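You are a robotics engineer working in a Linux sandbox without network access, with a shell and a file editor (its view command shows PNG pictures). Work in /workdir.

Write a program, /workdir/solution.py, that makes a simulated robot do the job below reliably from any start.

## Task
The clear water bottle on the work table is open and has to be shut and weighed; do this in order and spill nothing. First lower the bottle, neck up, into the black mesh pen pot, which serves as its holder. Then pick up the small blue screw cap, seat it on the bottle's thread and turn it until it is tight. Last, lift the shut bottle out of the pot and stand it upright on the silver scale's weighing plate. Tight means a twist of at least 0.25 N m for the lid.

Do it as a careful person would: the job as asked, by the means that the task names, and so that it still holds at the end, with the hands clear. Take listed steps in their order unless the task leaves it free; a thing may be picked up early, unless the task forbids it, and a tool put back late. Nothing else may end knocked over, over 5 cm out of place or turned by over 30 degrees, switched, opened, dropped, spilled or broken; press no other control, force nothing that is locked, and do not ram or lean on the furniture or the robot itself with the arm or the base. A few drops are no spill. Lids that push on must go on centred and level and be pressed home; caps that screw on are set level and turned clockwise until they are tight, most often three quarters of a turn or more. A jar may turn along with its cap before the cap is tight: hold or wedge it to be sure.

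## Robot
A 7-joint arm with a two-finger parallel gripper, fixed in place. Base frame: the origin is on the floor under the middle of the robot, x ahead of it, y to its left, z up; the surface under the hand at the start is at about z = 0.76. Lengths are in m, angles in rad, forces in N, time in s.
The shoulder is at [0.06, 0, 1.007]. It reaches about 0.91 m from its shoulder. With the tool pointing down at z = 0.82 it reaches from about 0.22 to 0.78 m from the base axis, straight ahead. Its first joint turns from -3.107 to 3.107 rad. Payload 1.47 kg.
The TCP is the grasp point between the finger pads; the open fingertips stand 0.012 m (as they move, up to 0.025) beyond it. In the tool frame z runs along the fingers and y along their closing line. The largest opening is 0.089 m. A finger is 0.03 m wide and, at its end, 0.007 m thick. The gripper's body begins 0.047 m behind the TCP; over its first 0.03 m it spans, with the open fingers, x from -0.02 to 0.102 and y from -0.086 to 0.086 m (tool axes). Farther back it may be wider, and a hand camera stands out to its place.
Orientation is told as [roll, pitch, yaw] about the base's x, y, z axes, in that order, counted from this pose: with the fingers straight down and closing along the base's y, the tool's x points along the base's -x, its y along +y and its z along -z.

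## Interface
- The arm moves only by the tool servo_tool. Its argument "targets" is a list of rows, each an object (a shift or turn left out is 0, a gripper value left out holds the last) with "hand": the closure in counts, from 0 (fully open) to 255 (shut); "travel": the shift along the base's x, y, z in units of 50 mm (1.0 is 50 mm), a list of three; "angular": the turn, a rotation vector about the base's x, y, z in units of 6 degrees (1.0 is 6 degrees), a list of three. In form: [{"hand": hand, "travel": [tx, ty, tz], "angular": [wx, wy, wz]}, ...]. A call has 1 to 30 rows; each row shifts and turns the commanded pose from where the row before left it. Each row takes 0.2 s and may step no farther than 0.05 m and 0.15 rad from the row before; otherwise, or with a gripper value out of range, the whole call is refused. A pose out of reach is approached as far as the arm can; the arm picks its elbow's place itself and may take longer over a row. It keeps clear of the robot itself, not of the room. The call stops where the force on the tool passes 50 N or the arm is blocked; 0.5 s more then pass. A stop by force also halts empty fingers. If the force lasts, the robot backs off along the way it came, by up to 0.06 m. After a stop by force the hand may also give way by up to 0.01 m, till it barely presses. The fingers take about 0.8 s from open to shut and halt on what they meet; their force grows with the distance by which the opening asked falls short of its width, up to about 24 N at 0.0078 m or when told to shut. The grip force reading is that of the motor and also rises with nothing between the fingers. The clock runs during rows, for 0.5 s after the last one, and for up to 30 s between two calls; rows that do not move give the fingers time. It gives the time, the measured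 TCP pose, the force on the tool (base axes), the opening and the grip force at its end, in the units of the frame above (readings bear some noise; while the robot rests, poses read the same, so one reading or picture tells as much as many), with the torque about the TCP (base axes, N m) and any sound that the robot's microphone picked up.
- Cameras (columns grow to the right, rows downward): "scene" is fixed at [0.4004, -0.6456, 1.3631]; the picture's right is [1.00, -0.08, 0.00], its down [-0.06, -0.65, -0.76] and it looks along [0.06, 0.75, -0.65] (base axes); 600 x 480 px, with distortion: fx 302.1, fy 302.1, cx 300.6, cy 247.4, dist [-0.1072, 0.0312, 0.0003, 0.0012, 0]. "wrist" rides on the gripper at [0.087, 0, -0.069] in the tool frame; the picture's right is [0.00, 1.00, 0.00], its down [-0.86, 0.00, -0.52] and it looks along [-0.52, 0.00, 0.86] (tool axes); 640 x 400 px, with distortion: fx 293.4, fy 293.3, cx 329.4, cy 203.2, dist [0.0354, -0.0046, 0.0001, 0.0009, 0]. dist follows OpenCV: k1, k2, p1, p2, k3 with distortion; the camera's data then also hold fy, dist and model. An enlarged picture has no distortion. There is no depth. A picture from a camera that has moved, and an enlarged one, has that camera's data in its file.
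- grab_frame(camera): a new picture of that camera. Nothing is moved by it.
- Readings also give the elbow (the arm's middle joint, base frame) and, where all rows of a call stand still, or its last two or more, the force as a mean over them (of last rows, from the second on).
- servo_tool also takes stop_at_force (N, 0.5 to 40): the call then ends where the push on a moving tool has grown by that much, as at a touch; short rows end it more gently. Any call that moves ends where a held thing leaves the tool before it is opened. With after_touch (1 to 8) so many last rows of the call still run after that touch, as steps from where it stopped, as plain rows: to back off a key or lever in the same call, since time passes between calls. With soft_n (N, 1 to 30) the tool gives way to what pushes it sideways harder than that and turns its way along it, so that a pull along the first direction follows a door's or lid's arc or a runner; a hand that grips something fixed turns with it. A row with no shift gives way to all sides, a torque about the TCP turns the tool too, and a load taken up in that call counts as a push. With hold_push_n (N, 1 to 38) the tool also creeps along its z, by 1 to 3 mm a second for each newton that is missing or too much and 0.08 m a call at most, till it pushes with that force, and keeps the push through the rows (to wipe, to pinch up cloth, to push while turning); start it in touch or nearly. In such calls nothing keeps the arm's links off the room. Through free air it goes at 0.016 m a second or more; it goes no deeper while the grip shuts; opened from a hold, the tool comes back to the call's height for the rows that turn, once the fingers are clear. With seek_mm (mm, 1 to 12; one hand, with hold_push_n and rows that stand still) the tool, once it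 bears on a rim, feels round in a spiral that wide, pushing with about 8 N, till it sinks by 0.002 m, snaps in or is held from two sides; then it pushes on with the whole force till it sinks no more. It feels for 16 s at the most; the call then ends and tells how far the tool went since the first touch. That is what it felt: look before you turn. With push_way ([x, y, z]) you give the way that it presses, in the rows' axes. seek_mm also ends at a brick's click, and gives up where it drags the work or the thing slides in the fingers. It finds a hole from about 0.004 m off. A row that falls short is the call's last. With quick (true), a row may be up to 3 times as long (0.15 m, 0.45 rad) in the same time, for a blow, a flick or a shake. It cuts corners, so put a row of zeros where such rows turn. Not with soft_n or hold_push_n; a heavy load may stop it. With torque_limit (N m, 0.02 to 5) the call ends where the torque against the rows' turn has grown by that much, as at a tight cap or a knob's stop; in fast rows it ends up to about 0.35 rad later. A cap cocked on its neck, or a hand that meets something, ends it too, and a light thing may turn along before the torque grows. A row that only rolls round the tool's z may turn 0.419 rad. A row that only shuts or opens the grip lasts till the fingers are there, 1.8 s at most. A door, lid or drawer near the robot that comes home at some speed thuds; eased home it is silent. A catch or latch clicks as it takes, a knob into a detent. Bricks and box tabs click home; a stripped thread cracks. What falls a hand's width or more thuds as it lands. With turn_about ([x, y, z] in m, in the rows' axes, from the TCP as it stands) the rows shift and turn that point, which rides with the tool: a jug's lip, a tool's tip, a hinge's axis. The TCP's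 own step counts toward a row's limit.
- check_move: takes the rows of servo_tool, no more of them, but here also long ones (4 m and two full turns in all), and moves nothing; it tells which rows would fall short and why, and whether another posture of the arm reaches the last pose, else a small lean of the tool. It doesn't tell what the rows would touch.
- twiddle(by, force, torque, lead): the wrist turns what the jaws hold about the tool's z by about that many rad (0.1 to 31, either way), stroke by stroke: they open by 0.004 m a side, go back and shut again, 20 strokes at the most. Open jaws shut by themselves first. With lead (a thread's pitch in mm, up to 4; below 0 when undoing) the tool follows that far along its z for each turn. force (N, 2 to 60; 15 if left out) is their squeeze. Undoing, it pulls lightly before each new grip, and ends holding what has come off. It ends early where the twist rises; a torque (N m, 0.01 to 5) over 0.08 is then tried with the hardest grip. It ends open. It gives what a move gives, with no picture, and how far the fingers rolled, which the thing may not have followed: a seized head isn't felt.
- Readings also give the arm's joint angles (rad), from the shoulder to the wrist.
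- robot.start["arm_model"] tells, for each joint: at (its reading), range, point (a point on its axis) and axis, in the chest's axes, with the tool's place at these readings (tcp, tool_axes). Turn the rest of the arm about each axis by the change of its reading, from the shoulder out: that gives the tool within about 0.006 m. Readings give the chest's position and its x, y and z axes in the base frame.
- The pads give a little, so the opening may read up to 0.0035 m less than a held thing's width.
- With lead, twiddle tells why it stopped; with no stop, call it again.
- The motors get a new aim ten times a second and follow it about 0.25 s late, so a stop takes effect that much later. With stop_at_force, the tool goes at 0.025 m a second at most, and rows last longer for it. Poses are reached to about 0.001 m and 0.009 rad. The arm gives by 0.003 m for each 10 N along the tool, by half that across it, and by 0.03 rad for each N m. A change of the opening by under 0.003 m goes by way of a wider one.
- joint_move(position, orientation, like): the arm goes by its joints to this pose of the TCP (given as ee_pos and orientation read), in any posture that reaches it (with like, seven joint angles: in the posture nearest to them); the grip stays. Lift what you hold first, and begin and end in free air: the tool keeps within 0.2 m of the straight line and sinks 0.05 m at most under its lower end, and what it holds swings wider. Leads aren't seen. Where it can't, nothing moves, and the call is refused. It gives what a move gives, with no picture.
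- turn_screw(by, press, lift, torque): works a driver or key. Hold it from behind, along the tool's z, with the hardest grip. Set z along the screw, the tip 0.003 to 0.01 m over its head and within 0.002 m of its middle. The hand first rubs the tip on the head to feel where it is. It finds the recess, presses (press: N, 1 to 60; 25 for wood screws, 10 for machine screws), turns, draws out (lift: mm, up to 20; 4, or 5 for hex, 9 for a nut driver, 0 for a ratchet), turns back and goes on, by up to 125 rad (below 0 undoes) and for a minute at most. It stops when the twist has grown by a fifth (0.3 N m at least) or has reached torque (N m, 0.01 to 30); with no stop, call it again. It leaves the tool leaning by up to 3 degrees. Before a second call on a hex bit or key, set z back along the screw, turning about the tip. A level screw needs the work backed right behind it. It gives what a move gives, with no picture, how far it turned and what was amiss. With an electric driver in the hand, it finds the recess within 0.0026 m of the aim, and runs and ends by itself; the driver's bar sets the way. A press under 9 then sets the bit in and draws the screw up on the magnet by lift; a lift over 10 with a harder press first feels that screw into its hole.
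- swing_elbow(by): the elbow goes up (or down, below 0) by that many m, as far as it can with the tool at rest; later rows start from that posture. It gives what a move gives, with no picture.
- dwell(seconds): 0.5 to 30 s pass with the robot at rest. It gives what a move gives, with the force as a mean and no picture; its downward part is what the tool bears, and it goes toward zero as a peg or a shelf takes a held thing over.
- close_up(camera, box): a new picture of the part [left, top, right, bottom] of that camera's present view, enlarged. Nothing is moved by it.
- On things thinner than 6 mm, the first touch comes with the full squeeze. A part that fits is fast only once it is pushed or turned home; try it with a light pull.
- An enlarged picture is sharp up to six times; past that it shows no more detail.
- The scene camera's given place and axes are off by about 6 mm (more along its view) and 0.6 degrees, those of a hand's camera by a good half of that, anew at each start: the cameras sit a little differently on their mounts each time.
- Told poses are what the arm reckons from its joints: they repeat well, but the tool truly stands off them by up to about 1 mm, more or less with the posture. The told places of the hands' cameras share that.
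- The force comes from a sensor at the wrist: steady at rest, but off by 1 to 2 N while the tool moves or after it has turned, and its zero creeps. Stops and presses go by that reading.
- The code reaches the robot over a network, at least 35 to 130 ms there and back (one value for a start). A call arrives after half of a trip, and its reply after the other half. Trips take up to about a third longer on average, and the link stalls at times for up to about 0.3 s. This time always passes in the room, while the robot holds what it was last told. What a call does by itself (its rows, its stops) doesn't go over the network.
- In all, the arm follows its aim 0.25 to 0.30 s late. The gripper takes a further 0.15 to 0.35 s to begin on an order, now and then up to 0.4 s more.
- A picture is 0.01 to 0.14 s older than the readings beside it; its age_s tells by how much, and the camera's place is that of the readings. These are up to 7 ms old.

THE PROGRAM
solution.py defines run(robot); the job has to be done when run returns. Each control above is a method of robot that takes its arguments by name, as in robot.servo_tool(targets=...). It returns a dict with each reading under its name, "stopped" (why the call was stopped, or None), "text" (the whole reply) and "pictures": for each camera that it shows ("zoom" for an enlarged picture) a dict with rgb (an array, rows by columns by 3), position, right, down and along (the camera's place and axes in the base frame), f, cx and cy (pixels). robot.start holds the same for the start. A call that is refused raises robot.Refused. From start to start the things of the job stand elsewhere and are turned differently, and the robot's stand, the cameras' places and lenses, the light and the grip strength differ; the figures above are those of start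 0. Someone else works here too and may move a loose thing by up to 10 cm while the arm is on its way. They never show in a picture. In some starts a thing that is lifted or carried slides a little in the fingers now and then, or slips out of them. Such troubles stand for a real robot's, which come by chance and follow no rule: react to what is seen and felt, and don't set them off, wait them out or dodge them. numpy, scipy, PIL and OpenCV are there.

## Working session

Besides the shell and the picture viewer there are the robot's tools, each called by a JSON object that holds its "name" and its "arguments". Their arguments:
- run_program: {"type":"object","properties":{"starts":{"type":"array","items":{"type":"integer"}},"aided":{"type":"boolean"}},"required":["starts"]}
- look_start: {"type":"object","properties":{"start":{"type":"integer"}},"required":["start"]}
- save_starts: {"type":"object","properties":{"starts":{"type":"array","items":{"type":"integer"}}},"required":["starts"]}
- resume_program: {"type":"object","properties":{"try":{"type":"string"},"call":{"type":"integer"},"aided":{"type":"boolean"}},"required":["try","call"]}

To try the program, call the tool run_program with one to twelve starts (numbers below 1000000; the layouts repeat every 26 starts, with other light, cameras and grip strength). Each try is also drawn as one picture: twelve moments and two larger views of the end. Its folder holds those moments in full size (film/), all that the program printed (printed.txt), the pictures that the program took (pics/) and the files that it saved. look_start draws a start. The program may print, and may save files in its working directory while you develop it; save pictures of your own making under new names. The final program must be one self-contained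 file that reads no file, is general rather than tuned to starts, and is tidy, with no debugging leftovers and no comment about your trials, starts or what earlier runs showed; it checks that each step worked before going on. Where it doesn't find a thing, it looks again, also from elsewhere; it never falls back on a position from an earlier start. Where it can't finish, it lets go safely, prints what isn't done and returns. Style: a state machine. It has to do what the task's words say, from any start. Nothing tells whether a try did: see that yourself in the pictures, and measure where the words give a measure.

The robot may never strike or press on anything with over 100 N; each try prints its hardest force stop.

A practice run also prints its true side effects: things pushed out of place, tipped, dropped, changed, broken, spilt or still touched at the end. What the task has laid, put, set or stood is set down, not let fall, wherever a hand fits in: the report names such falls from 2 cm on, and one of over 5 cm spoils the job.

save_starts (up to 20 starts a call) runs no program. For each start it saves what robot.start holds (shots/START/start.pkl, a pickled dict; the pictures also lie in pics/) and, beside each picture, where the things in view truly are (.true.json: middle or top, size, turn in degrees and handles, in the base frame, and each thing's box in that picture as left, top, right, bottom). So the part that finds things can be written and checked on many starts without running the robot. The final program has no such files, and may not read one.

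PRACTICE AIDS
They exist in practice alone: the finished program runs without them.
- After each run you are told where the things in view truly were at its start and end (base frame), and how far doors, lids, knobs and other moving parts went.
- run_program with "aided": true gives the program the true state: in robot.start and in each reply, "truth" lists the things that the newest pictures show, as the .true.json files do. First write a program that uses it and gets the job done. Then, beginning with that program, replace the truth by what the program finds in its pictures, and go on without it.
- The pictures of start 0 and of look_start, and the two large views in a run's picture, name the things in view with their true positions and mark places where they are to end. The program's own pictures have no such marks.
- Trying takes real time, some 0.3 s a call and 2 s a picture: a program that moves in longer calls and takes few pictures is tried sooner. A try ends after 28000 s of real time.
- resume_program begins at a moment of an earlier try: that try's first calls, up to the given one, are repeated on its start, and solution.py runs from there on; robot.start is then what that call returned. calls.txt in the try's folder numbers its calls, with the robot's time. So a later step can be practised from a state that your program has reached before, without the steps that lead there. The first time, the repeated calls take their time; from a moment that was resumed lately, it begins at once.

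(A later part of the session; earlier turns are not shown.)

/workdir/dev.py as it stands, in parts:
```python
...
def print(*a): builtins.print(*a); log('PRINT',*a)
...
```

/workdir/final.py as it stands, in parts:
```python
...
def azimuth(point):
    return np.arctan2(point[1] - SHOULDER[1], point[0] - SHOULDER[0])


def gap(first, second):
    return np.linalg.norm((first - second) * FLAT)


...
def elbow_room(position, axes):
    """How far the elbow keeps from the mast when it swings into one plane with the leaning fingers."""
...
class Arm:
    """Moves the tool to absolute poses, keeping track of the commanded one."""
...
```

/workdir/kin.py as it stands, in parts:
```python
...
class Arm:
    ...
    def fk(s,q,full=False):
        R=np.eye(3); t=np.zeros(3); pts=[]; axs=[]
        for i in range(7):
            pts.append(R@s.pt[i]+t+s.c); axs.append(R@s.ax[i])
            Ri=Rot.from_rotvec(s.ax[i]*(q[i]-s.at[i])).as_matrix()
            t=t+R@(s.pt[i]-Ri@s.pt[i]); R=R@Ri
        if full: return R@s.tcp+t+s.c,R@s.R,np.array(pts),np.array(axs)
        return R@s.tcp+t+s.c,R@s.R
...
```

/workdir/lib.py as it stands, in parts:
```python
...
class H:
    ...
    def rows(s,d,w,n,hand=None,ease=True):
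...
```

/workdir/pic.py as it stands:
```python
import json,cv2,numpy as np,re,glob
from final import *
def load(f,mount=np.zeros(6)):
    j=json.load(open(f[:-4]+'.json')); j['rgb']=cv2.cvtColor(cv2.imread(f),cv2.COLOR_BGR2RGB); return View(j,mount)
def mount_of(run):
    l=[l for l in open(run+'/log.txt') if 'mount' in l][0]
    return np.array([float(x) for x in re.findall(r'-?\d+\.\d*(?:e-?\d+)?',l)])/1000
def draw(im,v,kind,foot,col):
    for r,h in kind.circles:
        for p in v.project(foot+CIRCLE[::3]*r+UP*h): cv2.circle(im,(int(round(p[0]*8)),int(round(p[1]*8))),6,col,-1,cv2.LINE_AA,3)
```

```bash
cd /workdir && cat dev.py; echo ------; cat preset_force.py; echo -----; cat preset3004.py; echo ----; cat preset4009.py; echo ----; cat summ.py; echo ----; cat elbow.py; echo; cat kin.py; ls runs | tail -20
```

```text
# ======== dev wrapper
import builtins, pickle, time
np.set_printoptions(precision=4,suppress=True,linewidth=200)
_L=open('log.txt','w',buffering=1)
_S=[0]
def log(*a): builtins.print(*a,file=_L)
def print(*a): builtins.print(*a); log('PRINT',*a)
class Proxy:
    def __init__(s,r): s.r=r; s.start=r.start; s.Refused=r.Refused; s.n=0; s.truth={}; s.see(r.start)
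    def see(s,r):
        ch=[]
        for t in r.get('truth') or []:
            if t['name'] in ('water bottle','pen pot','lid','kitchen scale pan'):
                v=(t.get('centre',t.get('top')),t.get('yaw'),t.get('tilt'))
                if s.truth.get(t['name'])!=v: ch.append(f"{t['name'][-6:]} {v[0]} y{v[1]} t{v[2]}")
                s.truth[t['name']]=v
        if ch: log('      TRUE',' ; '.join(ch))
    def __getattr__(s,name):
        def f(**kw):
            s.n+=1; r=getattr(s.r,name)(**kw)
            if 'clock' in r:
                o={k:v for k,v in kw.items() if k in('stop_at_force','torque_limit')}
                ex=[l[:100] for l in r['text'].split('\n') if l.startswith(('stopped','out of','sound','the micro','heard')) or 'thud' in l or 'click' in l]
                log(f"  {s.n} {name[:5]} n{len(kw.get('targets',[]))} {o or ''} t={r['clock']:.0f} p={np.array(r['ee_pos'])} o={np.round(r['orientation'],3)} F={np.array(r['contact_force'])} T={np.array(r['torque'])} w={r['opening']} g={r['gripper_force']} E={np.round(r['elbow'],3)} Q={np.round(r['joint angles'],2)}",*ex)
            s.see(r); return r
        return f
def _wrap(cls,name,fmt):
    old=getattr(cls,name) if cls else globals()[name]
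    def f(*a,**k):
        r=old(*a,**k); fmt(a,r); return r
    if cls: setattr(cls,name,f)
    else: globals()[name]=f
_wrap(None,'trace',lambda a,r: log(f'    trace {a[1].name} guess {a[2]} -> {r[0]} share {r[1]:.2f} {_S[0]:.2f}'))
_wrap(None,'trace_lying_cap',lambda a,r: log('    lying',r))
_wrap(Eyes,'calibrate',lambda a,r: log('    mount',a[0].mount*1000))
_wrap(Eyes,'spot',lambda a,r: log(f'    spot {a[2].name}',*[f'{s:.2f}@{np.round(p[:2],3)}' for s,p in r[:2]]))
_wrap(Job,'see_held_cap',lambda a,r: log('    held cap seen',r*1000,'believed',a[0].held_foot*1000))
for _n in 'survey calibrate take_bottle into_pot take_cap move_cap tip_cap seat_cap review_neck start_thread run_down tighten take_shut_bottle onto_scale check recover'.split():
    def _mk(n,old):
        def f(self): log('STATE',n); return old(self)
        return f
    setattr(Job,_n,_mk(_n,getattr(Job,_n)))
def run(robot):
    Job(Proxy(robot)).run()
------

_take=Job.take_cap
def _forced(self):
    n=self.visits['take_cap']
    if n<=2:
        log('STATE take_cap'); self.inspect(CAP); return ('move_cap','tip_cap')[n-1]
    return _take(self)
Job.take_cap=_forced
-----

def run(robot):
    j=Job(Proxy(robot)); j.done=1
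    j.eyes.mount=np.array([0.004276362299025566, 0.001813682171808917, 0.001798933583903513, 0.0025107909335425273, -0.004228406532662137, -0.0013500450241600015]); j.eyes.calibrated=True
    j.places={'bottle':np.array([0.267,0.617,POT_FLOOR]),'pot':np.array([0.267,0.617,TABLE]),'scale':np.array([0.43,0.386,PAN]),'cap':np.array([0.15,0.298,TABLE])}
    j.run()
----

def run(robot):
    j=Job(Proxy(robot)); j.done=1
    j.eyes.mount=np.array([-0.0015065477616881381, 0.00033785976122395467, -0.0010570760603661072, 0.004457975114904642, 0.004393266625905298, 0.002233939471304002]); j.eyes.calibrated=True
    j.places={'bottle':np.array([0.094,0.74,POT_FLOOR]),'pot':np.array([0.094,0.74,TABLE]),'scale':np.array([0.454,0.518,PAN]),'cap':np.array([0.174,0.43,TABLE])}
    j.run()
----
import sys,glob,re,numpy as np
def wrap(a): return (a+180)%360-180
for R in sorted(sum([glob.glob(f'runs/{p}*') for p in sys.argv[1:]],[]),key=lambda r:(r.split('_')[0],int(r.split('start')[1]))):
    try: L=open(R+'/log.txt').read().split('\n')
    except Exception: continue
    T={};first={};st='';states=[];rel={};pr=[];fmax=0;t=0;tot=None;last=None;moves=[];low={}
    for l in L:
        if l.startswith('STATE'):
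            st=l.split()[1]; states.append(st)
            if st=='take_shut_bottle' and 'tight' not in rel and tot is not None: rel['tight']=tot
            if st=='tighten' and 'run' not in rel and tot is not None: rel['run']=tot
            if st=='take_cap': tot=last=None
        elif l.startswith('PRINT'): pr.append(re.sub(r'; the comm.*|stopped in row \d+: ','',l[6:]))
        elif 'TRUE' in l:
            for n,p,y,ti in re.findall(r'(bottle|en pot|lid|le pan) (\[[^]]*\]) y(\S+) t(\S+)',l):
                p=np.array(eval(p)); 
                if n in T and n in('en pot','le pan') and np.linalg.norm(p-T[n][0])>0.012: moves.append(f'{n[-3:]} moved {np.linalg.norm(p-T[n][0])*1000:.0f} in {st}')
                if n in T and n in('bottle','lid') and np.linalg.norm((p-T[n][0])[:2])>0.012 and abs(p[2]-T[n][0][2])<0.002 and p[2]<(0.868 if n=='bottle' else 0.77): moves.append(f'{n} moved {np.linalg.norm(p-T[n][0])*1000:.0f} in {st}')
                T[n]=(p,float(y),ti); first.setdefault(n,T[n])
            if st in('seat_cap','start_thread','run_down','tighten','recover','take_shut_bottle') and 'lid' in T and np.linalg.norm(T['lid'][0][:2]-T['bottle'][0][:2])<0.005 and 0.97<T['lid'][0][2]<0.99:
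                r=T['lid'][1]-T['bottle'][1]
                if tot is None: tot=0
                else: tot+=(last-r+60)%360-60
                last=r
        m=re.search(r' t=(\d+) .*F=\[([^]]*)\]',l)
        if m: t=int(m[1]); fmax=max(fmax,np.linalg.norm([float(x) for x in m[2].split()]))
    s=int(R.split('start')[1]); out=f'{R[5:8]} {s:6d} L{s%26:2d} t={t} F={fmax:.0f}'
    if 'bottle' in T and 'le pan' in T and 'en pot' in T:
        out+=f" turn {rel.get('run',0):.0f}+{rel.get('tight',0)-rel.get('run',0):.0f} pot {np.linalg.norm(T['en pot'][0]-first['en pot'][0])*1000:.0f}mm {wrap(T['en pot'][1]-first['en pot'][1]):.0f}° pan {np.round((T['bottle'][0]-T['le pan'][0])*1000).astype(int)} t{T['bottle'][2]}"
    n={k:states.count(k) for k in set(states) if states.count(k)>1 and k not in('survey','recover')}
    seats=sum(1 for l in L if 'held cap seen' in l)-states.count('take_cap')
    print(out,f'seats {seats}',n or '',*moves,'|',' / '.join(p[:70] for p in pr if not p.startswith('Done')),'' if pr and pr[-1].startswith('Done') else 'FAILED')
----
import sys,glob,re,pickle,numpy as np
from kin import Arm
A=Arm(pickle.load(open('shots/0/start.pkl','rb')))
MAST=np.array([-0.11,0.16])
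def near(q):
    _,_,P,X=A.fk(q,True)
    pts=[P[3]+X[3]*k for k in np.linspace(-0.03,0.03,3)]
    for a,b in ((P[1],P[3]),(P[3],P[5])): pts+=[a+(b-a)*k for k in np.linspace(0,1,9)]
    return np.linalg.norm(np.array(pts)[:,:2]-MAST,axis=1).min()
for R in sorted(sum([glob.glob(f'runs/{p}*') for p in sys.argv[1:]],[])):
    st='';best={}
    for l in open(R+'/log.txt'):
        if l.startswith('STATE'): st=l.split()[1]
        m=re.search(r'E=\[([^]]*)\] Q=\[([^]]*)\]',l)
        if m:
            e=np.array(m[1].split(),float); q=np.array(m[2].split(),float)
            d=near(q)
            if d<best.get(st,(9,))[0]: best[st]=(d,e)
    print(R,' '.join(f'{k}:{v[0]:.2f}' for k,v in best.items()))

import numpy as np, pickle
from scipy.spatial.transform import Rotation as Rot
from scipy.optimize import least_squares
def frame(a,t):
    x=np.array([np.cos(t)*np.cos(a),np.cos(t)*np.sin(a),np.sin(t)]); z=np.array([np.sin(t)*np.cos(a),np.sin(t)*np.sin(a),-np.cos(t)])
    return np.column_stack([x,np.cross(z,x),z])
class Arm:
    def __init__(s,st):
        m=st['arm_model']; s.at=np.array(m['at']); s.rng=np.array(m['range']); s.pt=np.array(m['point']); s.ax=np.array(m['axis']); s.ax/=np.linalg.norm(s.ax,axis=1)[:,None]
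        s.tcp=np.array(m['tcp']); s.R=np.array(m['tool_axes']).T; s.c=np.array(st['chest position'])
    def fk(s,q,full=False):
        R=np.eye(3); t=np.zeros(3); pts=[]; axs=[]
        for i in range(7):
            pts.append(R@s.pt[i]+t+s.c); axs.append(R@s.ax[i])
            Ri=Rot.from_rotvec(s.ax[i]*(q[i]-s.at[i])).as_matrix()
            t=t+R@(s.pt[i]-Ri@s.pt[i]); R=R@Ri
        if full: return R@s.tcp+t+s.c,R@s.R,np.array(pts),np.array(axs)
        return R@s.tcp+t+s.c,R@s.R
if __name__=='__main__':
    np.set_printoptions(precision=4,suppress=True)
    st=pickle.load(open('shots/0/start.pkl','rb')); A=Arm(st)
    print(A.fk(np.zeros(7),True))
    for s in range(0,26): print(s,pickle.load(open(f'shots/{s}/start.pkl','rb'))['joint angles'])
    L=np.hypot(.293,.0525)+np.hypot(.3425,.0775)
    for z in (0.775,0.9,0.96,0.975,1.0,1.08,1.12,1.2):
        out=[]
        for t in np.radians([0,10,20,30,45,60,90]):
            up=.247*np.cos(t)-.076*np.sin(t); back=.247*np.sin(t)+.076*np.cos(t)
            out.append(np.sqrt(L*L-(z+up-1.007)**2)+back)
        print(z,np.array(out))
053_start4007
053_start4008
053_start4009
053_start4010
053_start4011
053_start4012
053_start4013
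053_start4026
053_start4027
054_start4009
055_start3014
055_start3021
055_start3022
055_start3025
056_start4009
057_start3004
058_start3001
058_start3003
058_start3005
058_start3022
```

```bash
cd /workdir && grep -n "STATE\|PRINT" runs/058_start3001/log.txt | head -60; awk '/STATE tip_cap/{f=1} f{print; n++} n>26{exit}' runs/058_start3001/log.txt | cut -c1-330
```

```text
2:STATE survey
19:STATE calibrate
36:STATE take_bottle
53:STATE into_pot
71:STATE take_cap
75:STATE move_cap
96:STATE survey
101:STATE take_cap
105:STATE tip_cap
125:STATE recover
130:STATE survey
135:STATE take_cap
140:STATE tip_cap
160:PRINT tip_cap: a pose is out of reach
161:STATE recover
164:PRINT recover: a pose is out of reach
165:STATE recover
168:PRINT recover: a pose is out of reach
169:STATE recover
172:PRINT recover: a pose is out of reach
173:STATE recover
176:PRINT recover: a pose is out of reach
177:STATE recover
180:PRINT recover: a pose is out of reach
181:STATE recover
184:PRINT recover: a pose is out of reach
185:STATE recover
188:PRINT recover: a pose is out of reach
189:STATE recover
192:PRINT recover: a pose is out of reach
193:STATE recover
196:PRINT recover: a pose is out of reach
197:STATE recover
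200:PRINT recover: a pose is out of reach
201:STATE recover
204:PRINT recover: a pose is out of reach
205:STATE recover
208:PRINT recover: a pose is out of reach
209:STATE recover
212:PRINT recover: a pose is out of reach
213:STATE recover
216:PRINT recover: a pose is out of reach
217:STATE recover
220:PRINT recover: a pose is out of reach
221:STATE recover
224:PRINT recover: a pose is out of reach
225:STATE recover
228:PRINT recover: a pose is out of reach
229:STATE recover
232:PRINT recover: a pose is out of reach
233:STATE recover
236:PRINT recover: a pose is out of reach
237:STATE recover
240:PRINT recover: a pose is out of reach
241:STATE recover
244:PRINT recover: a pose is out of reach
245:STATE recover
248:PRINT recover: a pose is out of reach
249:STATE recover
252:PRINT recover: a pose is out of reach
STATE tip_cap
  70 servo n2  t=99 p=[0.0253 0.3821 1.0301] o=[-0.004  0.    -1.48 ] F=[-0.2 -0.2 -0.3] T=[ 0.03 -0.03  0.  ] w=0.054 g=0.0 E=[ 0.034 -0.044  1.3  ] Q=[ 1.33 -0.34  0.28  2.18  0.1   1.28 -0.09]
  71 servo n7  t=101 p=[0.0255 0.3824 0.8345] o=[-0.004 -0.004 -1.48 ] F=[-0.1  0.1 -0.2] T=[-0.02 -0.01  0.  ] w=0.054 g=0.1 E=[0.051 0.035 1.302] Q=[ 1.34 -0.06  0.32  2.53  0.04  0.67 -0.03]
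    spot cap 1.71@[0.025 0.384] 0.02@[-0.099  0.244]
    trace cap guess [0.0253 0.3841 0.76  ] -> [0.0253 0.3817 0.7585] share 1.00 0.98
  74 servo n2  t=102 p=[0.0255 0.3783 0.8146] o=[-0.004 -0.002 -1.48 ] F=[-0.1  0.  -0.2] T=[-0.01 -0.01  0.  ] w=0.054 g=0.1 E=[0.054 0.047 1.301] Q=[ 1.33 -0.02  0.33  2.56  0.02  0.6  -0.01]
  75 servo n5  t=104 p=[0.025  0.3898 0.8141] o=[ 0.002 -0.437 -1.48 ] F=[ 0.1 -0.2  0.2] T=[ 0.04  0.05 -0.09] w=0.054 g=0.0 E=[0.074 0.14  1.269] Q=[ 1.35  0.32  0.32  2.09 -0.1   1.18  0.08]
  76 servo n3 {'stop_at_force': 4.0} t=106 p=[0.0247 0.3899 0.7899] o=[ 0.002 -0.437 -1.48 ] F=[0.  0.1 0. ] T=[-0.03 -0.01  0.  ] w=0.054 g=0.0 E=[0.077 0.153 1.262] Q=[ 1.36  0.37  0.32  2.1  -0.12  1.12  0.1 ]
  77 servo n1  t=107 p=[0.0249 0.3898 0.79  ] o=[ 0.002 -0.435 -1.48 ] F=[-0.1  0.2  0.1] T=[-0.02 -0.01  0.01] w=0.0311 g=27.7 E=[0.077 0.153 1.262] Q=[ 1.36  0.37  0.32  2.11 -0.12  1.12  0.1 ]
      TRUE lid [0.026, 0.38, 0.767] y-4.0 t0
  78 servo n3  t=108 p=[0.0252 0.3892 0.8137] o=[ 0.002 -0.436 -1.48 ] F=[-0.1  0.  -0.5] T=[-0.02 -0.01  0.  ] w=0.0311 g=27.7 E=[0.074 0.14  1.269] Q=[ 1.35  0.32  0.33  2.1  -0.1   1.18  0.08]
      TRUE lid [0.026, 0.38, 0.79] y-4.0 t0
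  79 servo n14  t=112 p=[0.0279 0.3606 0.8025] o=[-0.007  0.958 -1.485] F=[-0.3 -0.3 -0.4] T=[ 0.02 -0.08  0.18] w=0.0311 g=28.2 E=[-0.021  0.198  1.214] Q=[ 2.05  0.64 -0.38  3.03 -0.07 -1.45  0.24]
      TRUE lid [0.026, 0.382, 0.789] y4.0 t80
  80 servo n4 {'stop_at_force': 3.0} t=113 p=[0.0279 0.3599 0.7901] o=[-0.007  0.957 -1.487] F=[ 0. -1.  2.] T=[ 0.   -0.06 -0.07] w=0.0311 g=28.2 E=[-0.026  0.213  1.197] Q=[ 2.03  0.71 -0.35  3.   -0.05 -1.49  0.25] stopped in row 3: the force on the tool changed by as much as was asked; the commanded pose now lies
      TRUE lid [0.026, 0.381, 0.777] y4.0 t80
  81 servo n1  t=115 p=[0.0279 0.3599 0.7901] o=[-0.007  0.957 -1.487] F=[-0.3 -0.1  0.3] T=[-0.03 -0.03 -0.04] w=0.0437 g=0.2 E=[-0.026  0.213  1.197] Q=[ 2.04  0.71 -0.35  3.   -0.05 -1.49  0.25]
      TRUE lid [0.035, 0.353, 0.766] y42.0 t180
  82 servo n3  t=116 p=[0.0276 0.3602 0.8398] o=[-0.005  0.957 -1.485] F=[-0.3  0.1  0.2] T=[-0.04 -0.03 -0.04] w=0.0543 g=0.1 E=[0.011 0.134 1.268] Q=[ 2.07  0.34 -0.43  3.12 -0.08 -1.25  0.14]
  83 servo n10  t=118 p=[0.0275 0.3606 0.8393] o=[-0.005 -0.002 -1.48 ] F=[0.3 0.6 0.2] T=[-0.06  0.09 -0.16] w=0.0543 g=0.0 E=[0.034 0.009 1.303] Q=[ 1.12 -0.16  0.55  2.6   0.14  0.69 -0.11]
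STATE recover
  84 servo n1  t=119 p=[0.0277 0.3607 0.8399] o=[-0.005  0.    -1.48 ] F=[0.3 0.4 0.1] T=[-0.03  0.09 -0.15] w=0.0543 g=0.0 E=[0.034 0.009 1.303] Q=[ 1.12 -0.16  0.55  2.6   0.14  0.69 -0.11]
  85 servo n4  t=121 p=[0.0274 0.3601 0.8804] o=[-0.004  0.001 -1.48 ] F=[0.1 0.3 0.2] T=[-0.01  0.05 -0.16] w=0.0543 g=0.1 E=[ 0.021 -0.021  1.301] Q=[ 1.13 -0.27  0.52  2.56  0.19  0.83 -0.15]
  86 servo n8  t=123 p=[0.0279 0.36   1.0307] o=[-0.004  0.001 -1.48 ] F=[ 0.2  0.  -0.2] T=[ 0.04  0.07 -0.17] w=0.0885 g=0.1 E=[ 0.003 -0.066  1.292] Q=[ 1.12 -0.45  0.44  2.24  0.2   1.31 -0.19]
  87 servo n3  t=124 p=[0.0283 0.3606 1.0795] o=[-0.006  0.    -1.48 ] F=[0.2 0.3 0.2] T=[-0.03  0.06 -0.15] w=0.0885 g=0.1 E=[ 0.004 -0.064  1.292] Q=[ 1.11 -0.44  0.43  2.1   0.18  1.45 -0.18]
STATE survey
  88 joint n0  t=126 p=[0.1983 0.3532 1.2814] o=[ 0.     0.623 -1.941] F=[0.2 0.2 0. ] T=[-0.03  0.02 -0.09] w=0.0885 g=0.1 E=[ 0.005 -0.124  1.272] Q=[ 1.16 -0.65  0.02  1.95  0.02  1.22 -0.02]
```

```bash
cd /workdir && python kin.py | head -30; python - <<'E'
import pickle,numpy as np
st=pickle.load(open('shots/0/start.pkl','rb'))
print(st['arm_model']['range'])
E
cat t_bare.py; grep -c "STATE" runs/058_start3022/log.txt; grep "STATE\|PRINT\|lying" runs/058_start3022/log.txt | cut -c1-200
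```

```text
(array([-0.0411,  0.    ,  1.8892]), array([[-1.    ,  0.0001, -0.    ],
       [-0.0001, -1.    ,  0.0001],
       [-0.    ,  0.0001,  1.    ]]), array([[ 0.06  ,  0.    ,  1.0069],
       [ 0.06  ,  0.    ,  1.0069],
       [ 0.06  , -0.    ,  1.2999],
       [ 0.1125,  0.    ,  1.2999],
       [ 0.0349, -0.    ,  1.6423],
       [ 0.0349, -0.    ,  1.6423],
       [-0.0411,  0.    ,  1.7394]]), array([[ 0.    ,  0.    ,  1.    ],
       [-0.    ,  1.    ,  0.    ],
       [-0.0001, -0.    ,  1.    ],
       [-0.0001,  1.    , -0.    ],
       [-0.    ,  0.    ,  1.    ],
       [-0.0002,  1.    , -0.0001],
       [-0.    ,  0.0001,  1.    ]]))
0 [-0.911, -0.077, -0.042, 1.442, -0.003, 1.777, 2.19]
1 [1.319, -0.209, 0.007, 1.864, 0.0, 1.487, -1.815]
2 [1.342, -0.346, 0.026, 1.88, 0.009, 1.607, -1.773]
3 [-1.726, -0.77, 1.044, 1.813, 0.656, 1.738, 2.433]
4 [-0.784, -0.225, 0.386, 1.724, 0.087, 1.625, 2.74]
5 [1.915, -0.185, 0.026, 1.723, 0.005, 1.604, -1.201]
6 [1.332, -0.093, 0.021, 1.609, 0.003, 1.623, -1.789]
7 [1.508, 0.04, 0.01, 1.461, 0.0, 1.641, -1.623]
8 [1.735, -0.635, -1.005, 1.641, -0.546, 1.836, -2.466]
9 [1.571, -0.031, 0.012, 1.438, 0.0, 1.737, -1.56]
10 [-1.555, -0.791, 0.764, 1.887, 0.538, 1.841, 2.337]
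11 [1.784, -0.175, 0.007, 1.569, 0.002, 1.747, -1.351]
12 [-0.86, -0.082, -0.031, 1.443, -0.003, 1.78, 2.248]
13 [1.716, 0.005, 0.009, 1.513, 0.0, 1.621, -1.415]
14 [0.89, -0.01, 0.017, 1.569, 0.0, 1.581, -2.236]
[[-3.05433, 3.05433], [-2.02458, 2.05949], [-3.05433, 3.05433], [-0.05236, 3.15905], [-3.05433, 3.05433], [-1.65806, 3.10669], [-3.05433, 3.05433]]
from pic import *
import sys,t_mast,final,types,time,pickle
from multiprocessing import Pool
from PIL import Image, ImageDraw
L=t_mast.L
def one(R):
    s=int(R.split('start')[1])%26; F=sorted(glob.glob(f'{R}/pics/*wrist.png'))[1:3]
    j=t_mast.job(final,L[s]); j.places['pot']=at_height(L[s]['en pot'],TABLE); j.overviews=[load(f) for f in F]
    j.arm=types.SimpleNamespace(position=L[s]['lid']); j.lean=0.0
    t=time.process_time(); o=sorted(j.free_places(),key=lambda o:-o[0]); t=time.process_time()-t
    j.lean=TIPPING_LEANS[1]; n55=len(list(j.free_places()))
    return R,s,F[1],o,n55,t
if __name__=='__main__':
    runs=sorted(sum([glob.glob(f'runs/{p}*') for p in ('038','039','040','043','047','049','052','053')],[]))
    with Pool(4) as P: res=P.map(one,runs)
    pickle.dump(res,open('bare.pkl','wb'))
    res.sort(key=lambda r:r[4])
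    print([(r[1],len(r[3]),r[4]) for r in res[:14]]); print('time',max(r[5] for r in res))
    ims=[]
    for s in sorted({r[1] for r in res}):
        mine=[r for r in res if r[1]==s]; f=mine[0][2]
        v=load(f); im=Image.open(f).convert('RGB'); D=ImageDraw.Draw(im)
        for best in (0,1):
            for r in mine:
                for m,p,_ in (r[3][:1] if best else r[3]):
                    x,y=v.project(p); q=6 if best else 3; D.ellipse([x-q,y-q,x+q,y+q],fill=(0,200,0) if best else (255,0,0))
        im=im.resize((320,200)); ImageDraw.Draw(im).text((4,4),f'L{s}',fill=(255,0,255)); ims.append(im)
    M=Image.new('RGB',(320*6,200*((len(ims)+5)//6)))
    for k,c in enumerate(ims): M.paste(c,(320*(k%6),200*(k//6)))
    M.save('v/bare.png')
42
STATE survey
STATE calibrate
STATE take_bottle
STATE into_pot
STATE take_cap
STATE move_cap
STATE survey
STATE take_cap
STATE tip_cap
STATE recover
STATE survey
STATE take_cap
STATE tip_cap
STATE recover
STATE survey
STATE take_cap
    lying (array([0.1127, 0.3698, 0.76  ]), np.True_, array([0.1597, 0.9872, 0.    ]))
STATE move_cap
    lying (array([0.1126, 0.3712, 0.76  ]), np.True_, array([0.1391, 0.9903, 0.    ]))
STATE survey
STATE take_cap
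    lying (array([0.1508, 0.3982, 0.76  ]), np.True_, array([0.2606, 0.9654, 0.    ]))
STATE move_cap
    lying (array([0.1509, 0.3995, 0.76  ]), np.True_, array([0.242 , 0.9703, 0.    ]))
STATE survey
STATE take_cap
    lying (array([0.1492, 0.398 , 0.76  ]), np.True_, array([0.2819, 0.9595, 0.    ]))
STATE move_cap
    lying (array([0.1495, 0.3989, 0.76  ]), np.True_, array([0.2603, 0.9655, 0.    ]))
STATE survey
STATE take_cap
    lying (array([0.1471, 0.4004, 0.76  ]), np.True_, array([0.3203, 0.9473, 0.    ]))
STATE move_cap
    lying (array([0.1477, 0.4011, 0.76  ]), np.True_, array([0.3015, 0.9535, 0.    ]))
STATE survey
STATE take_cap
    lying (array([0.1442, 0.4013, 0.76  ]), np.True_, array([0.3376, 0.9413, 0.    ]))
STATE move_cap
    lying (array([0.1444, 0.4026, 0.76  ]), np.True_, array([0.3143, 0.9493, 0.    ]))
STATE survey
STATE take_cap
    lying (array([0.1565, 0.3965, 0.76  ]), np.True_, array([0.2568, 0.9665, 0.    ]))
STATE tip_cap
    lying (array([0.1566, 0.3977, 0.76  ]), np.True_, array([0.2313, 0.9729, 0.    ]))
STATE recover
STATE survey
STATE take_cap
STATE seat_cap
STATE start_thread
STATE run_down
STATE tighten
STATE take_shut_bottle
STATE onto_scale
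STATE check
PRINT Done: the bottle is shut tight and stands on the scale.
```

```bash
cd /workdir && sed -n 130,166p runs/058_start3001/log.txt | cut -c1-300; cat t_mast.py | head -40
```

```text
STATE survey
  88 joint n0  t=126 p=[0.1983 0.3532 1.2814] o=[ 0.     0.623 -1.941] F=[0.2 0.2 0. ] T=[-0.03  0.02 -0.09] w=0.0885 g=0.1 E=[ 0.005 -0.124  1.272] Q=[ 1.16 -0.65  0.02  1.95  0.02  1.22 -0.02]
    spot cap 1.58@[0.036 0.358] 0.10@[-0.346  0.784]
  90 servo n5  t=127 p=[0.0683 0.3799 1.2798] o=[-0.002  0.619 -1.592] F=[0.2 0.2 0. ] T=[-0.02  0.04 -0.04] w=0.0885 g=0.1 E=[ 0.018 -0.132  1.271] Q=[ 1.31 -0.66  0.12  1.95  0.15  1.23 -0.12]
    spot cap 1.40@[0.036 0.358] 0.23@[-0.414  0.126]
STATE take_cap
  92 servo n8  t=130 p=[0.0365 0.3582 1.0296] o=[ 0.     0.002 -1.506] F=[0.  0.4 0.3] T=[-0.03  0.05 -0.14] w=0.0885 g=0.0 E=[ 0.034 -0.069  1.295] Q=[ 1.37 -0.42  0.22  2.26  0.09  1.29 -0.09]
    spot cap 1.28@[0.036 0.356] 0.01@[-0.108  0.218]
    trace cap guess [0.036 0.356 0.76 ] -> [0.036  0.3545 0.7597] share 1.00 0.78
    trace cap guess [0.036 0.356 0.76 ] -> [0.0359 0.3556 0.7598] share 1.00 1.00
STATE tip_cap
  95 servo n2  t=132 p=[0.0362 0.3559 1.0299] o=[ 0.     0.003 -1.506] F=[0.1 0.8 0.3] T=[-0.1   0.06 -0.15] w=0.0543 g=0.0 E=[ 0.033 -0.071  1.295] Q=[ 1.37 -0.43  0.22  2.26  0.1   1.3  -0.09]
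  96 servo n7  t=134 p=[0.0358 0.3555 0.8349] o=[ 0.     0.002 -1.506] F=[0.3 0.4 0.4] T=[-0.04  0.08 -0.16] w=0.0543 g=0.1 E=[0.045 0.008 1.304] Q=[ 1.33 -0.16  0.31  2.63  0.08  0.66 -0.05]
    spot cap 1.55@[0.036 0.356] 0.02@[0.134 0.212]
    trace cap guess [0.0359 0.3556 0.76  ] -> [0.0361 0.3543 0.7597] share 1.00 0.92
    trace cap guess [0.0359 0.3556 0.76  ] -> [0.0359 0.3554 0.7593] share 1.00 1.00
  99 servo n2  t=135 p=[0.0361 0.3519 0.8147] o=[ 0.     0.002 -1.506] F=[0.3 0.5 0.4] T=[-0.04  0.09 -0.16] w=0.0543 g=0.0 E=[0.048 0.022 1.304] Q=[ 1.32 -0.11  0.32  2.66  0.06  0.58 -0.04]
  100 servo n5  t=137 p=[0.0352 0.3632 0.8137] o=[ 0.    -0.436 -1.504] F=[0.  0.6 0.2] T=[-0.03  0.07 -0.22] w=0.0543 g=0.0 E=[0.073 0.119 1.279] Q=[ 1.32  0.24  0.33  2.21 -0.08  1.14  0.07]
  101 servo n3 {'stop_at_force': 4.0} t=138 p=[0.0355 0.363  0.7895] o=[ 0.    -0.436 -1.504] F=[0.1 0.2 0.2] T=[-0.02  0.02 -0.01] w=0.0543 g=0.2 E=[0.077 0.134 1.272] Q=[ 1.32  0.3   0.32  2.22 -0.1   1.08  0.08]
  102 servo n1  t=140 p=[0.0355 0.3631 0.7897] o=[ 0.    -0.436 -1.504] F=[0.1 0.4 0.4] T=[-0.05  0.03 -0.01] w=0.0308 g=27.5 E=[0.077 0.134 1.272] Q=[ 1.32  0.3   0.32  2.22 -0.1   1.08  0.08]
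      TRUE lid [0.036, 0.353, 0.767] y42.0 t180
  103 servo n3  t=141 p=[0.0356 0.3632 0.8136] o=[ 0.    -0.436 -1.504] F=[ 0.1  0.1 -0.1] T=[-0.02  0.01 -0.01] w=0.0308 g=28.0 E=[0.074 0.119 1.279] Q=[ 1.31  0.24  0.34  2.2  -0.08  1.14  0.07]
      TRUE lid [0.036, 0.354, 0.791] y42.0 t180
  104 servo n14  t=145 p=[0.0376 0.3358 0.8055] o=[-0.003  0.794 -1.506] F=[-0.3 -0.5 -0.2] T=[ 0.03 -0.1   0.15] w=0.0308 g=28.3 E=[0.009 0.127 1.271] Q=[ 2.15  0.32 -0.54  3.15 -0.13 -1.09  0.18] out of reach, approached as far as the arm can: row 13 (row 13: the arm would meet the robot's body;
      TRUE lid [0.036, 0.354, 0.789] y19.0 t110
  105 servo n4 {'stop_at_force': 3.0} t=146 p=[0.0369 0.3358 0.7938] o=[-0.003  0.792 -1.506] F=[0.5 0.1 0.4] T=[0.04 0.03 0.03] w=0.0308 g=28.1 E=[-0.005  0.152  1.255] Q=[ 2.13  0.43 -0.5   3.13 -0.13 -1.17  0.22] stopped in row 3: the force on the tool changed by as much as was asked; the command
      TRUE lid [0.036, 0.354, 0.777] y19.0 t110
  106 servo n1  t=147 p=[0.0369 0.3358 0.7937] o=[-0.003  0.792 -1.506] F=[ 0.3  0.1 -0.2] T=[0.02 0.03 0.03] w=0.044 g=0.0 E=[-0.005  0.152  1.255] Q=[ 2.13  0.43 -0.5   3.12 -0.13 -1.17  0.22]
      TRUE lid [0.034, 0.375, 0.766] y34.0 t180
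  107 servo n3  t=149 p=[0.037  0.3365 0.812 ] o=[-0.003  0.792 -1.504] F=[ 0.   0.3 -0.1] T=[-0.03  0.    0.  ] w=0.054 g=0.1 E=[-0.005  0.111  1.275] Q=[ 2.4   0.3  -0.8   3.16 -0.19 -1.05  0.24] out of reach, approached as far as the arm can: row 2 (row 2: joint 4 at its end (1 is at the should
PRINT tip_cap: a pose is out of reach
STATE recover
  108 servo n1  t=150 p=[0.0371 0.3364 0.812 ] o=[-0.003  0.792 -1.506] F=[-0.1  0.2 -0.1] T=[-0.01 -0.01 -0.01] w=0.054 g=0.1 E=[-0.005  0.111  1.275] Q=[ 2.4   0.3  -0.8   3.16 -0.19 -1.05  0.24]
  109 servo n4  t=151 p=[0.0369 0.3361 0.8232] o=[-0.004  0.796 -1.508] F=[ 0.   0.1 -0.1] T=[ 0.   -0.01 -0.02] w=0.054 g=0.0 E=[-0.061  0.087  1.265] Q=[ 2.87  0.46 -1.33  3.16 -0.41 -1.04  0.5 ] out of reach, approached as far as the arm can: row 2 (row 2: the arm would meet the robot's body; s
PRINT recover: a pose is out of reach
STATE recover
  110 servo n1  t=152 p=[0.0372 0.3361 0.8231] o=[-0.002  0.796 -1.506] F=[ 0.   0.2 -0.3] T=[0.   0.01 0.  ] w=0.054 g=0.1 E=[-0.061  0.087  1.264] Q=[ 2.86  0.46 -1.32  3.16 -0.41 -1.04  0.5 ]
import glob,re,numpy as np,importlib,sys
from itertools import combinations
from multiprocessing import Pool
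import final as N, final_v8 as O
L={}
for R in sorted(glob.glob('runs/0[2-5]*')):
    try: txt=open(R+'/log.txt').read()
    except Exception: continue
    if 'STATE calibrate' not in txt: continue
    s=int(R.split('start')[1])%26; T={}
    for n,p in re.findall(r'(bottle|en pot|lid|le pan) (\[[^]]*\]) y',txt): T.setdefault(n,np.array(eval(p)))
    if len(T)==4: L.setdefault(s,T)
def job(M,T):
    j=M.Job.__new__(M.Job); f=lambda n,z: M.at_height(T[n],z)
    j.places={'bottle':f('en pot',M.POT_FLOOR),'scale':f('le pan',M.PAN)}
    j.first_places=[f('bottle',.76),f('en pot',.76),f('lid',.76),f('le pan',M.PAN)]
    return j
def free(M,j,lean,cache):
    if lean not in cache:
        n=0
        for a,b in combinations(j.first_places,2):
            for sh in (0.2,0.35,0.5,0.65,0.8):
                p=M.at_height(a+sh*(b-a),.76); t=j.tipping(p,M.UP); g=t and j.cap_grip(p,M.level(t[1]),[lean])
                n+=bool(g and M.gap(p,j.places['scale'])>M.SCALE_RADIUS+0.05)
        cache[lean]=n
    return cache[lean]
def plan(M,j,foot,top,cache):
    if top[2]<1:
        if j.tipping(foot,top): return 'direct'
    elif j.cap_grip(foot,top,j.screwing_lean()+np.radians([0,6,12])): return 'direct'
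    g=j.cap_grip(foot,top,np.linspace(0,M.TIPPING_LEANS[1],12))
    if not g: return 'none'
    return 'move' if free(M,j,g[2],cache) else 'noplace'
def one(s):
    T=L[s]; out=f'L{s:2d}'; rng=np.random.default_rng(s); pot=T['en pot']; cases=[]
    while len(cases)<40:
        w=(T['lid']-pot)*N.FLAT; p=N.at_height(pot+w/np.linalg.norm(w)*0.15+rng.normal(0,0.07,3),.76)
        if N.gap(p,pot)>0.058 and N.gap(p,N.SHOULDER)>0.26 and N.gap(p,T['le pan'])>0.15:
            cases.append((p,[N.UP,-N.UP,N.level(rng.uniform(0,6.3))][len(cases)%3]))
    gs=[]
```

```bash
cd /workdir && cp final.py final_v9a.py && cat > t_tips.py <<'E'
import sys,glob,re,pickle,numpy as np
from kin import Arm
import final as N
from scipy.spatial.transform import Rotation as Rot
A=Arm(pickle.load(open('shots/0/start.pkl','rb')))
MAST=np.array([-0.11,0.16])
def near(q):
    _,_,P,X=A.fk(q,True)
    pts=[P[3]+X[3]*k for k in np.linspace(-0.03,0.03,3)]
    for a,b in ((P[1],P[3]),(P[3],P[5])): pts+=[a+(b-a)*k for k in np.linspace(0,1,9)]
    return np.linalg.norm(np.array(pts)[:,:2]-MAST,axis=1).min()
def wd(position,axes):
    z = axes[:, 2]; wrist = position - N.WRIST_BACK * z - N.SHOULDER; along = wrist @ z
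    return np.hypot(along, np.linalg.norm(wrist - along * z) - N.WRIST_ASIDE)
for R in sorted(sum([glob.glob(f'runs/{p}*') for p in sys.argv[1:]],[])):
    st='';rows=[]
    def flush():
        if rows:
            r=max(rows,key=lambda r:r[3]); m=min(rows,key=lambda r:r[5])
            print(R,st,'rad %.2f az %.0f swivel %.0f lean %.0f wd %.3f mast %.3f model %.3f'%r[:7],'Q',r[7],'| min mast %.3f'%m[5], 'OOR' if any(x[8] for x in rows) else '')
    try: F=open(R+'/log.txt')
    except Exception: continue
    for l in F:
        if l.startswith('STATE'): flush(); rows=[]; st=l.split()[1]
        m=re.search(r'p=\[([^]]*)\] o=\[([^]]*)\]',l)
        if m and st in('tip_cap','move_cap'):
            p,o=(np.array(x.split(),float) for x in m.groups()); ax=Rot.from_euler('xyz',o).as_matrix()@N.TOOL_AT_ZERO
            k=re.search(r'Q=\[([^]]*)\]',l); q=np.array(k[1].split(),float) if k else None
            head=np.arctan2(ax[1,0],ax[0,0]); lean=np.arcsin(ax[2,0])
            rows.append((N.gap(p,N.SHOULDER),np.degrees(N.azimuth(p)),(np.degrees(head-N.azimuth(p))+180)%360-180,np.degrees(lean),wd(p,ax),near(q) if k else 9,N.elbow_room(p,ax)+N.ELBOW_TO_MAST,q,'out of' in l))
    flush()
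E
python t_tips.py 03 04 05 | cut -c1-200
```

```text
runs/033_start102 move_cap rad 0.46 az 69 swivel 0 lean 0 wd 0.469 mast 9.000 model 0.209 Q None | min mast 9.000 
runs/034_start112 move_cap rad 0.43 az -14 swivel 0 lean 45 wd 0.245 mast 9.000 model 0.140 Q None | min mast 9.000 
runs/035_start0 move_cap rad 0.22 az -27 swivel -0 lean 0 wd 0.306 mast 9.000 model 0.099 Q None | min mast 9.000 
runs/035_start0 tip_cap rad 0.37 az -16 swivel -0 lean 55 wd 0.180 mast 9.000 model 0.267 Q None | min mast 9.000 
runs/035_start0 tip_cap rad 0.35 az -16 swivel 0 lean 55 wd 0.163 mast 9.000 model 0.263 Q None | min mast 9.000 
runs/035_start14 tip_cap rad 0.30 az 70 swivel 48 lean 55 wd 0.154 mast 9.000 model 0.356 Q None | min mast 9.000 
runs/035_start14 tip_cap rad 0.30 az 70 swivel 50 lean 55 wd 0.160 mast 9.000 model 0.358 Q None | min mast 9.000 
runs/035_start19 tip_cap rad 0.34 az 36 swivel 0 lean 55 wd 0.155 mast 9.000 model 0.229 Q None | min mast 9.000 OOR
runs/035_start24 tip_cap rad 0.31 az 80 swivel 48 lean 55 wd 0.170 mast 9.000 model 0.403 Q None | min mast 9.000 
runs/035_start24 tip_cap rad 0.30 az 77 swivel 48 lean 55 wd 0.153 mast 9.000 model 0.374 Q None | min mast 9.000 
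runs/035_start3 tip_cap rad 0.32 az -20 swivel 48 lean 55 wd 0.177 mast 9.000 model 0.375 Q None | min mast 9.000 
runs/035_start3 tip_cap rad 0.31 az -25 swivel 47 lean 55 wd 0.160 mast 9.000 model 0.340 Q None | min mast 9.000 
runs/035_start8 tip_cap rad 0.25 az -27 swivel 64 lean 55 wd 0.178 mast 9.000 model 0.319 Q None | min mast 9.000 
runs/035_start8 tip_cap rad 0.24 az -32 swivel 80 lean 55 wd 0.222 mast 9.000 model 0.333 Q None | min mast 9.000 
runs/036_start99 tip_cap rad 0.46 az 80 swivel 47 lean 55 wd 0.289 mast 9.000 model 0.442 Q None | min mast 9.000 
runs/036_start99 tip_cap rad 0.46 az 80 swivel 47 lean 55 wd 0.289 mast 9.000 model 0.441 Q None | min mast 9.000 
runs/037_start102 move_cap rad 0.54 az 86 swivel 16 lean 30 wd 0.360 mast 9.000 model 0.243 Q None | min mast 9.000 
runs/038_start114 move_cap rad 0.41 az -9 swivel -0 lean 0 wd 0.338 mast 9.000 model 0.291 Q None | min mast 9.000 
runs/038_start114 tip_cap rad 0.39 az -9 swivel 0 lean 55 wd 0.188 mast 9.000 model 0.274 Q None | min mast 9.000 
runs/038_start114 tip_cap rad 0.39 az -8 swivel -2 lean 55 wd 0.186 mast 9.000 model 0.275 Q None | min mast 9.000 
runs/050_start3004 move_cap rad 0.51 az 88 swivel 0 lean 55 wd 0.302 mast 9.000 model 0.176 Q None | min mast 9.000 
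runs/050_start3004 tip_cap rad 0.53 az 88 swivel 0 lean 4 wd 0.508 mast 9.000 model 0.176 Q None | min mast 9.000 
runs/051_start3004 move_cap rad 0.58 az 74 swivel -31 lean 55 wd 0.362 mast 9.000 model -0.007 Q None | min mast 9.000 
runs/051_start3004 tip_cap rad 0.51 az 88 swivel 0 lean 55 wd 0.295 mast 9.000 model 0.183 Q None | min mast 9.000 
runs/051_start3004 tip_cap rad 0.51 az 87 swivel -0 lean 55 wd 0.292 mast 9.000 model 0.167 Q None | min mast 9.000 
runs/056_start4009 tip_cap rad 0.58 az 77 swivel 77 lean 55 wd 0.502 mast 0.233 model 0.415 Q [ 0.42  0.9   0.78  1.76  0.49  0.84 -2.04] | min mast 0.180 
runs/056_start4009 tip_cap rad 0.58 az 77 swivel 76 lean 55 wd 0.497 mast 0.233 model 0.417 Q [ 0.41  0.88  0.79  1.78  0.51  0.84 -2.05] | min mast 0.179 
runs/057_start3004 move_cap rad 0.58 az 74 swivel -0 lean 50 wd 0.348 mast 0.195 model 0.214 Q [ 1.24  0.45  0.06  2.42  0.04 -0.6  -0.04] | min mast 0.127 
runs/057_start3004 tip_cap rad 0.50 az 90 swivel -0 lean 55 wd 0.284 mast 0.104 model 0.174 Q [ 1.87  0.59 -0.33  2.65 -0.1  -1.04  0.22] | min mast 0.104 
runs/057_start3004 tip_cap rad 0.50 az 90 swivel -1 lean 55 wd 0.269 mast 0.096 model 0.153 Q [ 2.02  0.39 -0.48  2.7  -0.1  -0.88  0.22] | min mast 0.084 
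runs/058_start3001 move_cap rad 0.38 az 95 swivel 0 lean 0 wd 0.313 mast 0.150 model 0.160 Q [ 1.24 -0.05  0.43  2.55  0.04  0.64 -0.03] | min mast 0.131 
runs/058_start3001 tip_cap rad 0.36 az 95 swivel -0 lean 55 wd 0.170 mast 0.069 model 0.175 Q [ 2.05  0.64 -0.38  3.03 -0.07 -1.45  0.24] | min mast 0.069 
runs/058_start3001 tip_cap rad 0.34 az 94 swivel -0 lean 45 wd 0.135 mast 0.095 model 0.170 Q [ 2.15  0.32 -0.54  3.15 -0.13 -1.09  0.18] | min mast 0.076 OOR
runs/058_start3003 move_cap rad 0.47 az 85 swivel -0 lean 0 wd 0.506 mast 0.180 model 0.180 Q [ 1.06 -0.04  0.42  1.76  0.02  1.42 -0.01] | min mast 0.178 
runs/058_start3003 tip_cap rad 0.45 az 85 swivel 0 lean 55 wd 0.239 mast 0.126 model 0.186 Q [ 1.74  0.55 -0.26  2.8  -0.07 -1.16  0.15] | min mast 0.126 
runs/058_start3003 tip_cap rad 0.45 az 85 swivel -1 lean 55 wd 0.246 mast 0.112 model 0.150 Q [ 1.85  0.64 -0.36  2.78 -0.04 -1.2   0.25] | min mast 0.107 
runs/058_start3005 move_cap rad 0.43 az 92 swivel 0 lean 10 wd 0.398 mast 0.134 model 0.168 Q [ 1.07 -0.36  0.48  2.22  0.2   1.07 -0.17] | min mast 0.134 
runs/058_start3005 tip_cap rad 0.41 az 93 swivel -0 lean 55 wd 0.184 mast 0.157 model 0.167 Q [ 1.36  0.33  0.26  2.99  0.05 -1.13 -0.09] | min mast 0.151 
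runs/058_start3005 tip_cap rad 0.41 az 93 swivel 3 lean 55 wd 0.213 mast 0.125 model 0.262 Q [ 0.78  0.86  0.78  2.89  0.08 -1.33 -0.66] | min mast 0.125 
runs/058_start3022 move_cap rad 0.33 az 83 swivel 0 lean 0 wd 0.253 mast 0.183 model 0.180 Q [ 1.18 -0.09  0.28  2.75  0.05  0.47 -0.04] | min mast 0.171 
runs/058_start3022 tip_cap rad 0.38 az 82 swivel 0 lean 55 wd 0.160 mast 0.143 model 0.170 Q [ 1.64  0.32 -0.22  3.07 -0.03 -1.21  0.07] | min mast 0.143 
runs/058_start3022 tip_cap rad 0.36 az 82 swivel 0 lean 55 wd 0.140 mast 0.136 model 0.166 Q [ 1.71  0.33 -0.28  3.14 -0.04 -1.27  0.09] | min mast 0.136 
runs/058_start3022 move_cap rad 0.37 az 82 swivel -1 lean 0 wd 0.401 mast 0.180 model 0.172 Q [ 1.24 -0.36  0.16  2.22  0.06  1.28 -0.04] | min mast 0.178 
runs/058_start3022 move_cap rad 0.41 az 77 swivel -2 lean 0 wd 0.428 mast 0.194 model 0.184 Q [ 1.19 -0.24  0.14  2.11  0.04  1.27  0.  ] | min mast 0.180 
runs/058_start3022 move_cap rad 0.41 az 77 swivel -4 lean 0 wd 0.428 mast 0.188 model 0.182 Q [ 1.1  -0.24  0.23  2.11  0.05  1.27  0.02] | min mast 0.181 
runs/058_start3022 move_cap rad 0.41 az 78 swivel -7 lean 0 wd 0.335 mast 0.181 model 0.202 Q [ 1.16  0.15  0.19  2.46 -0.05  0.53  0.15] | min mast 0.180 
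runs/058_start3022 move_cap rad 0.41 az 77 swivel 0 lean 0 wd 0.340 mast 0.182 model 0.198 Q [ 1.16  0.04  0.18  2.45 -0.01  0.65  0.01] | min mast 0.179 
runs/058_start3022 tip_cap rad 0.39 az 76 swivel -1 lean 55 wd 0.192 mast 0.190 model 0.160 Q [ 1.04  0.56  0.31  2.96  0.09 -1.33 -0.16] | min mast 0.181 
```

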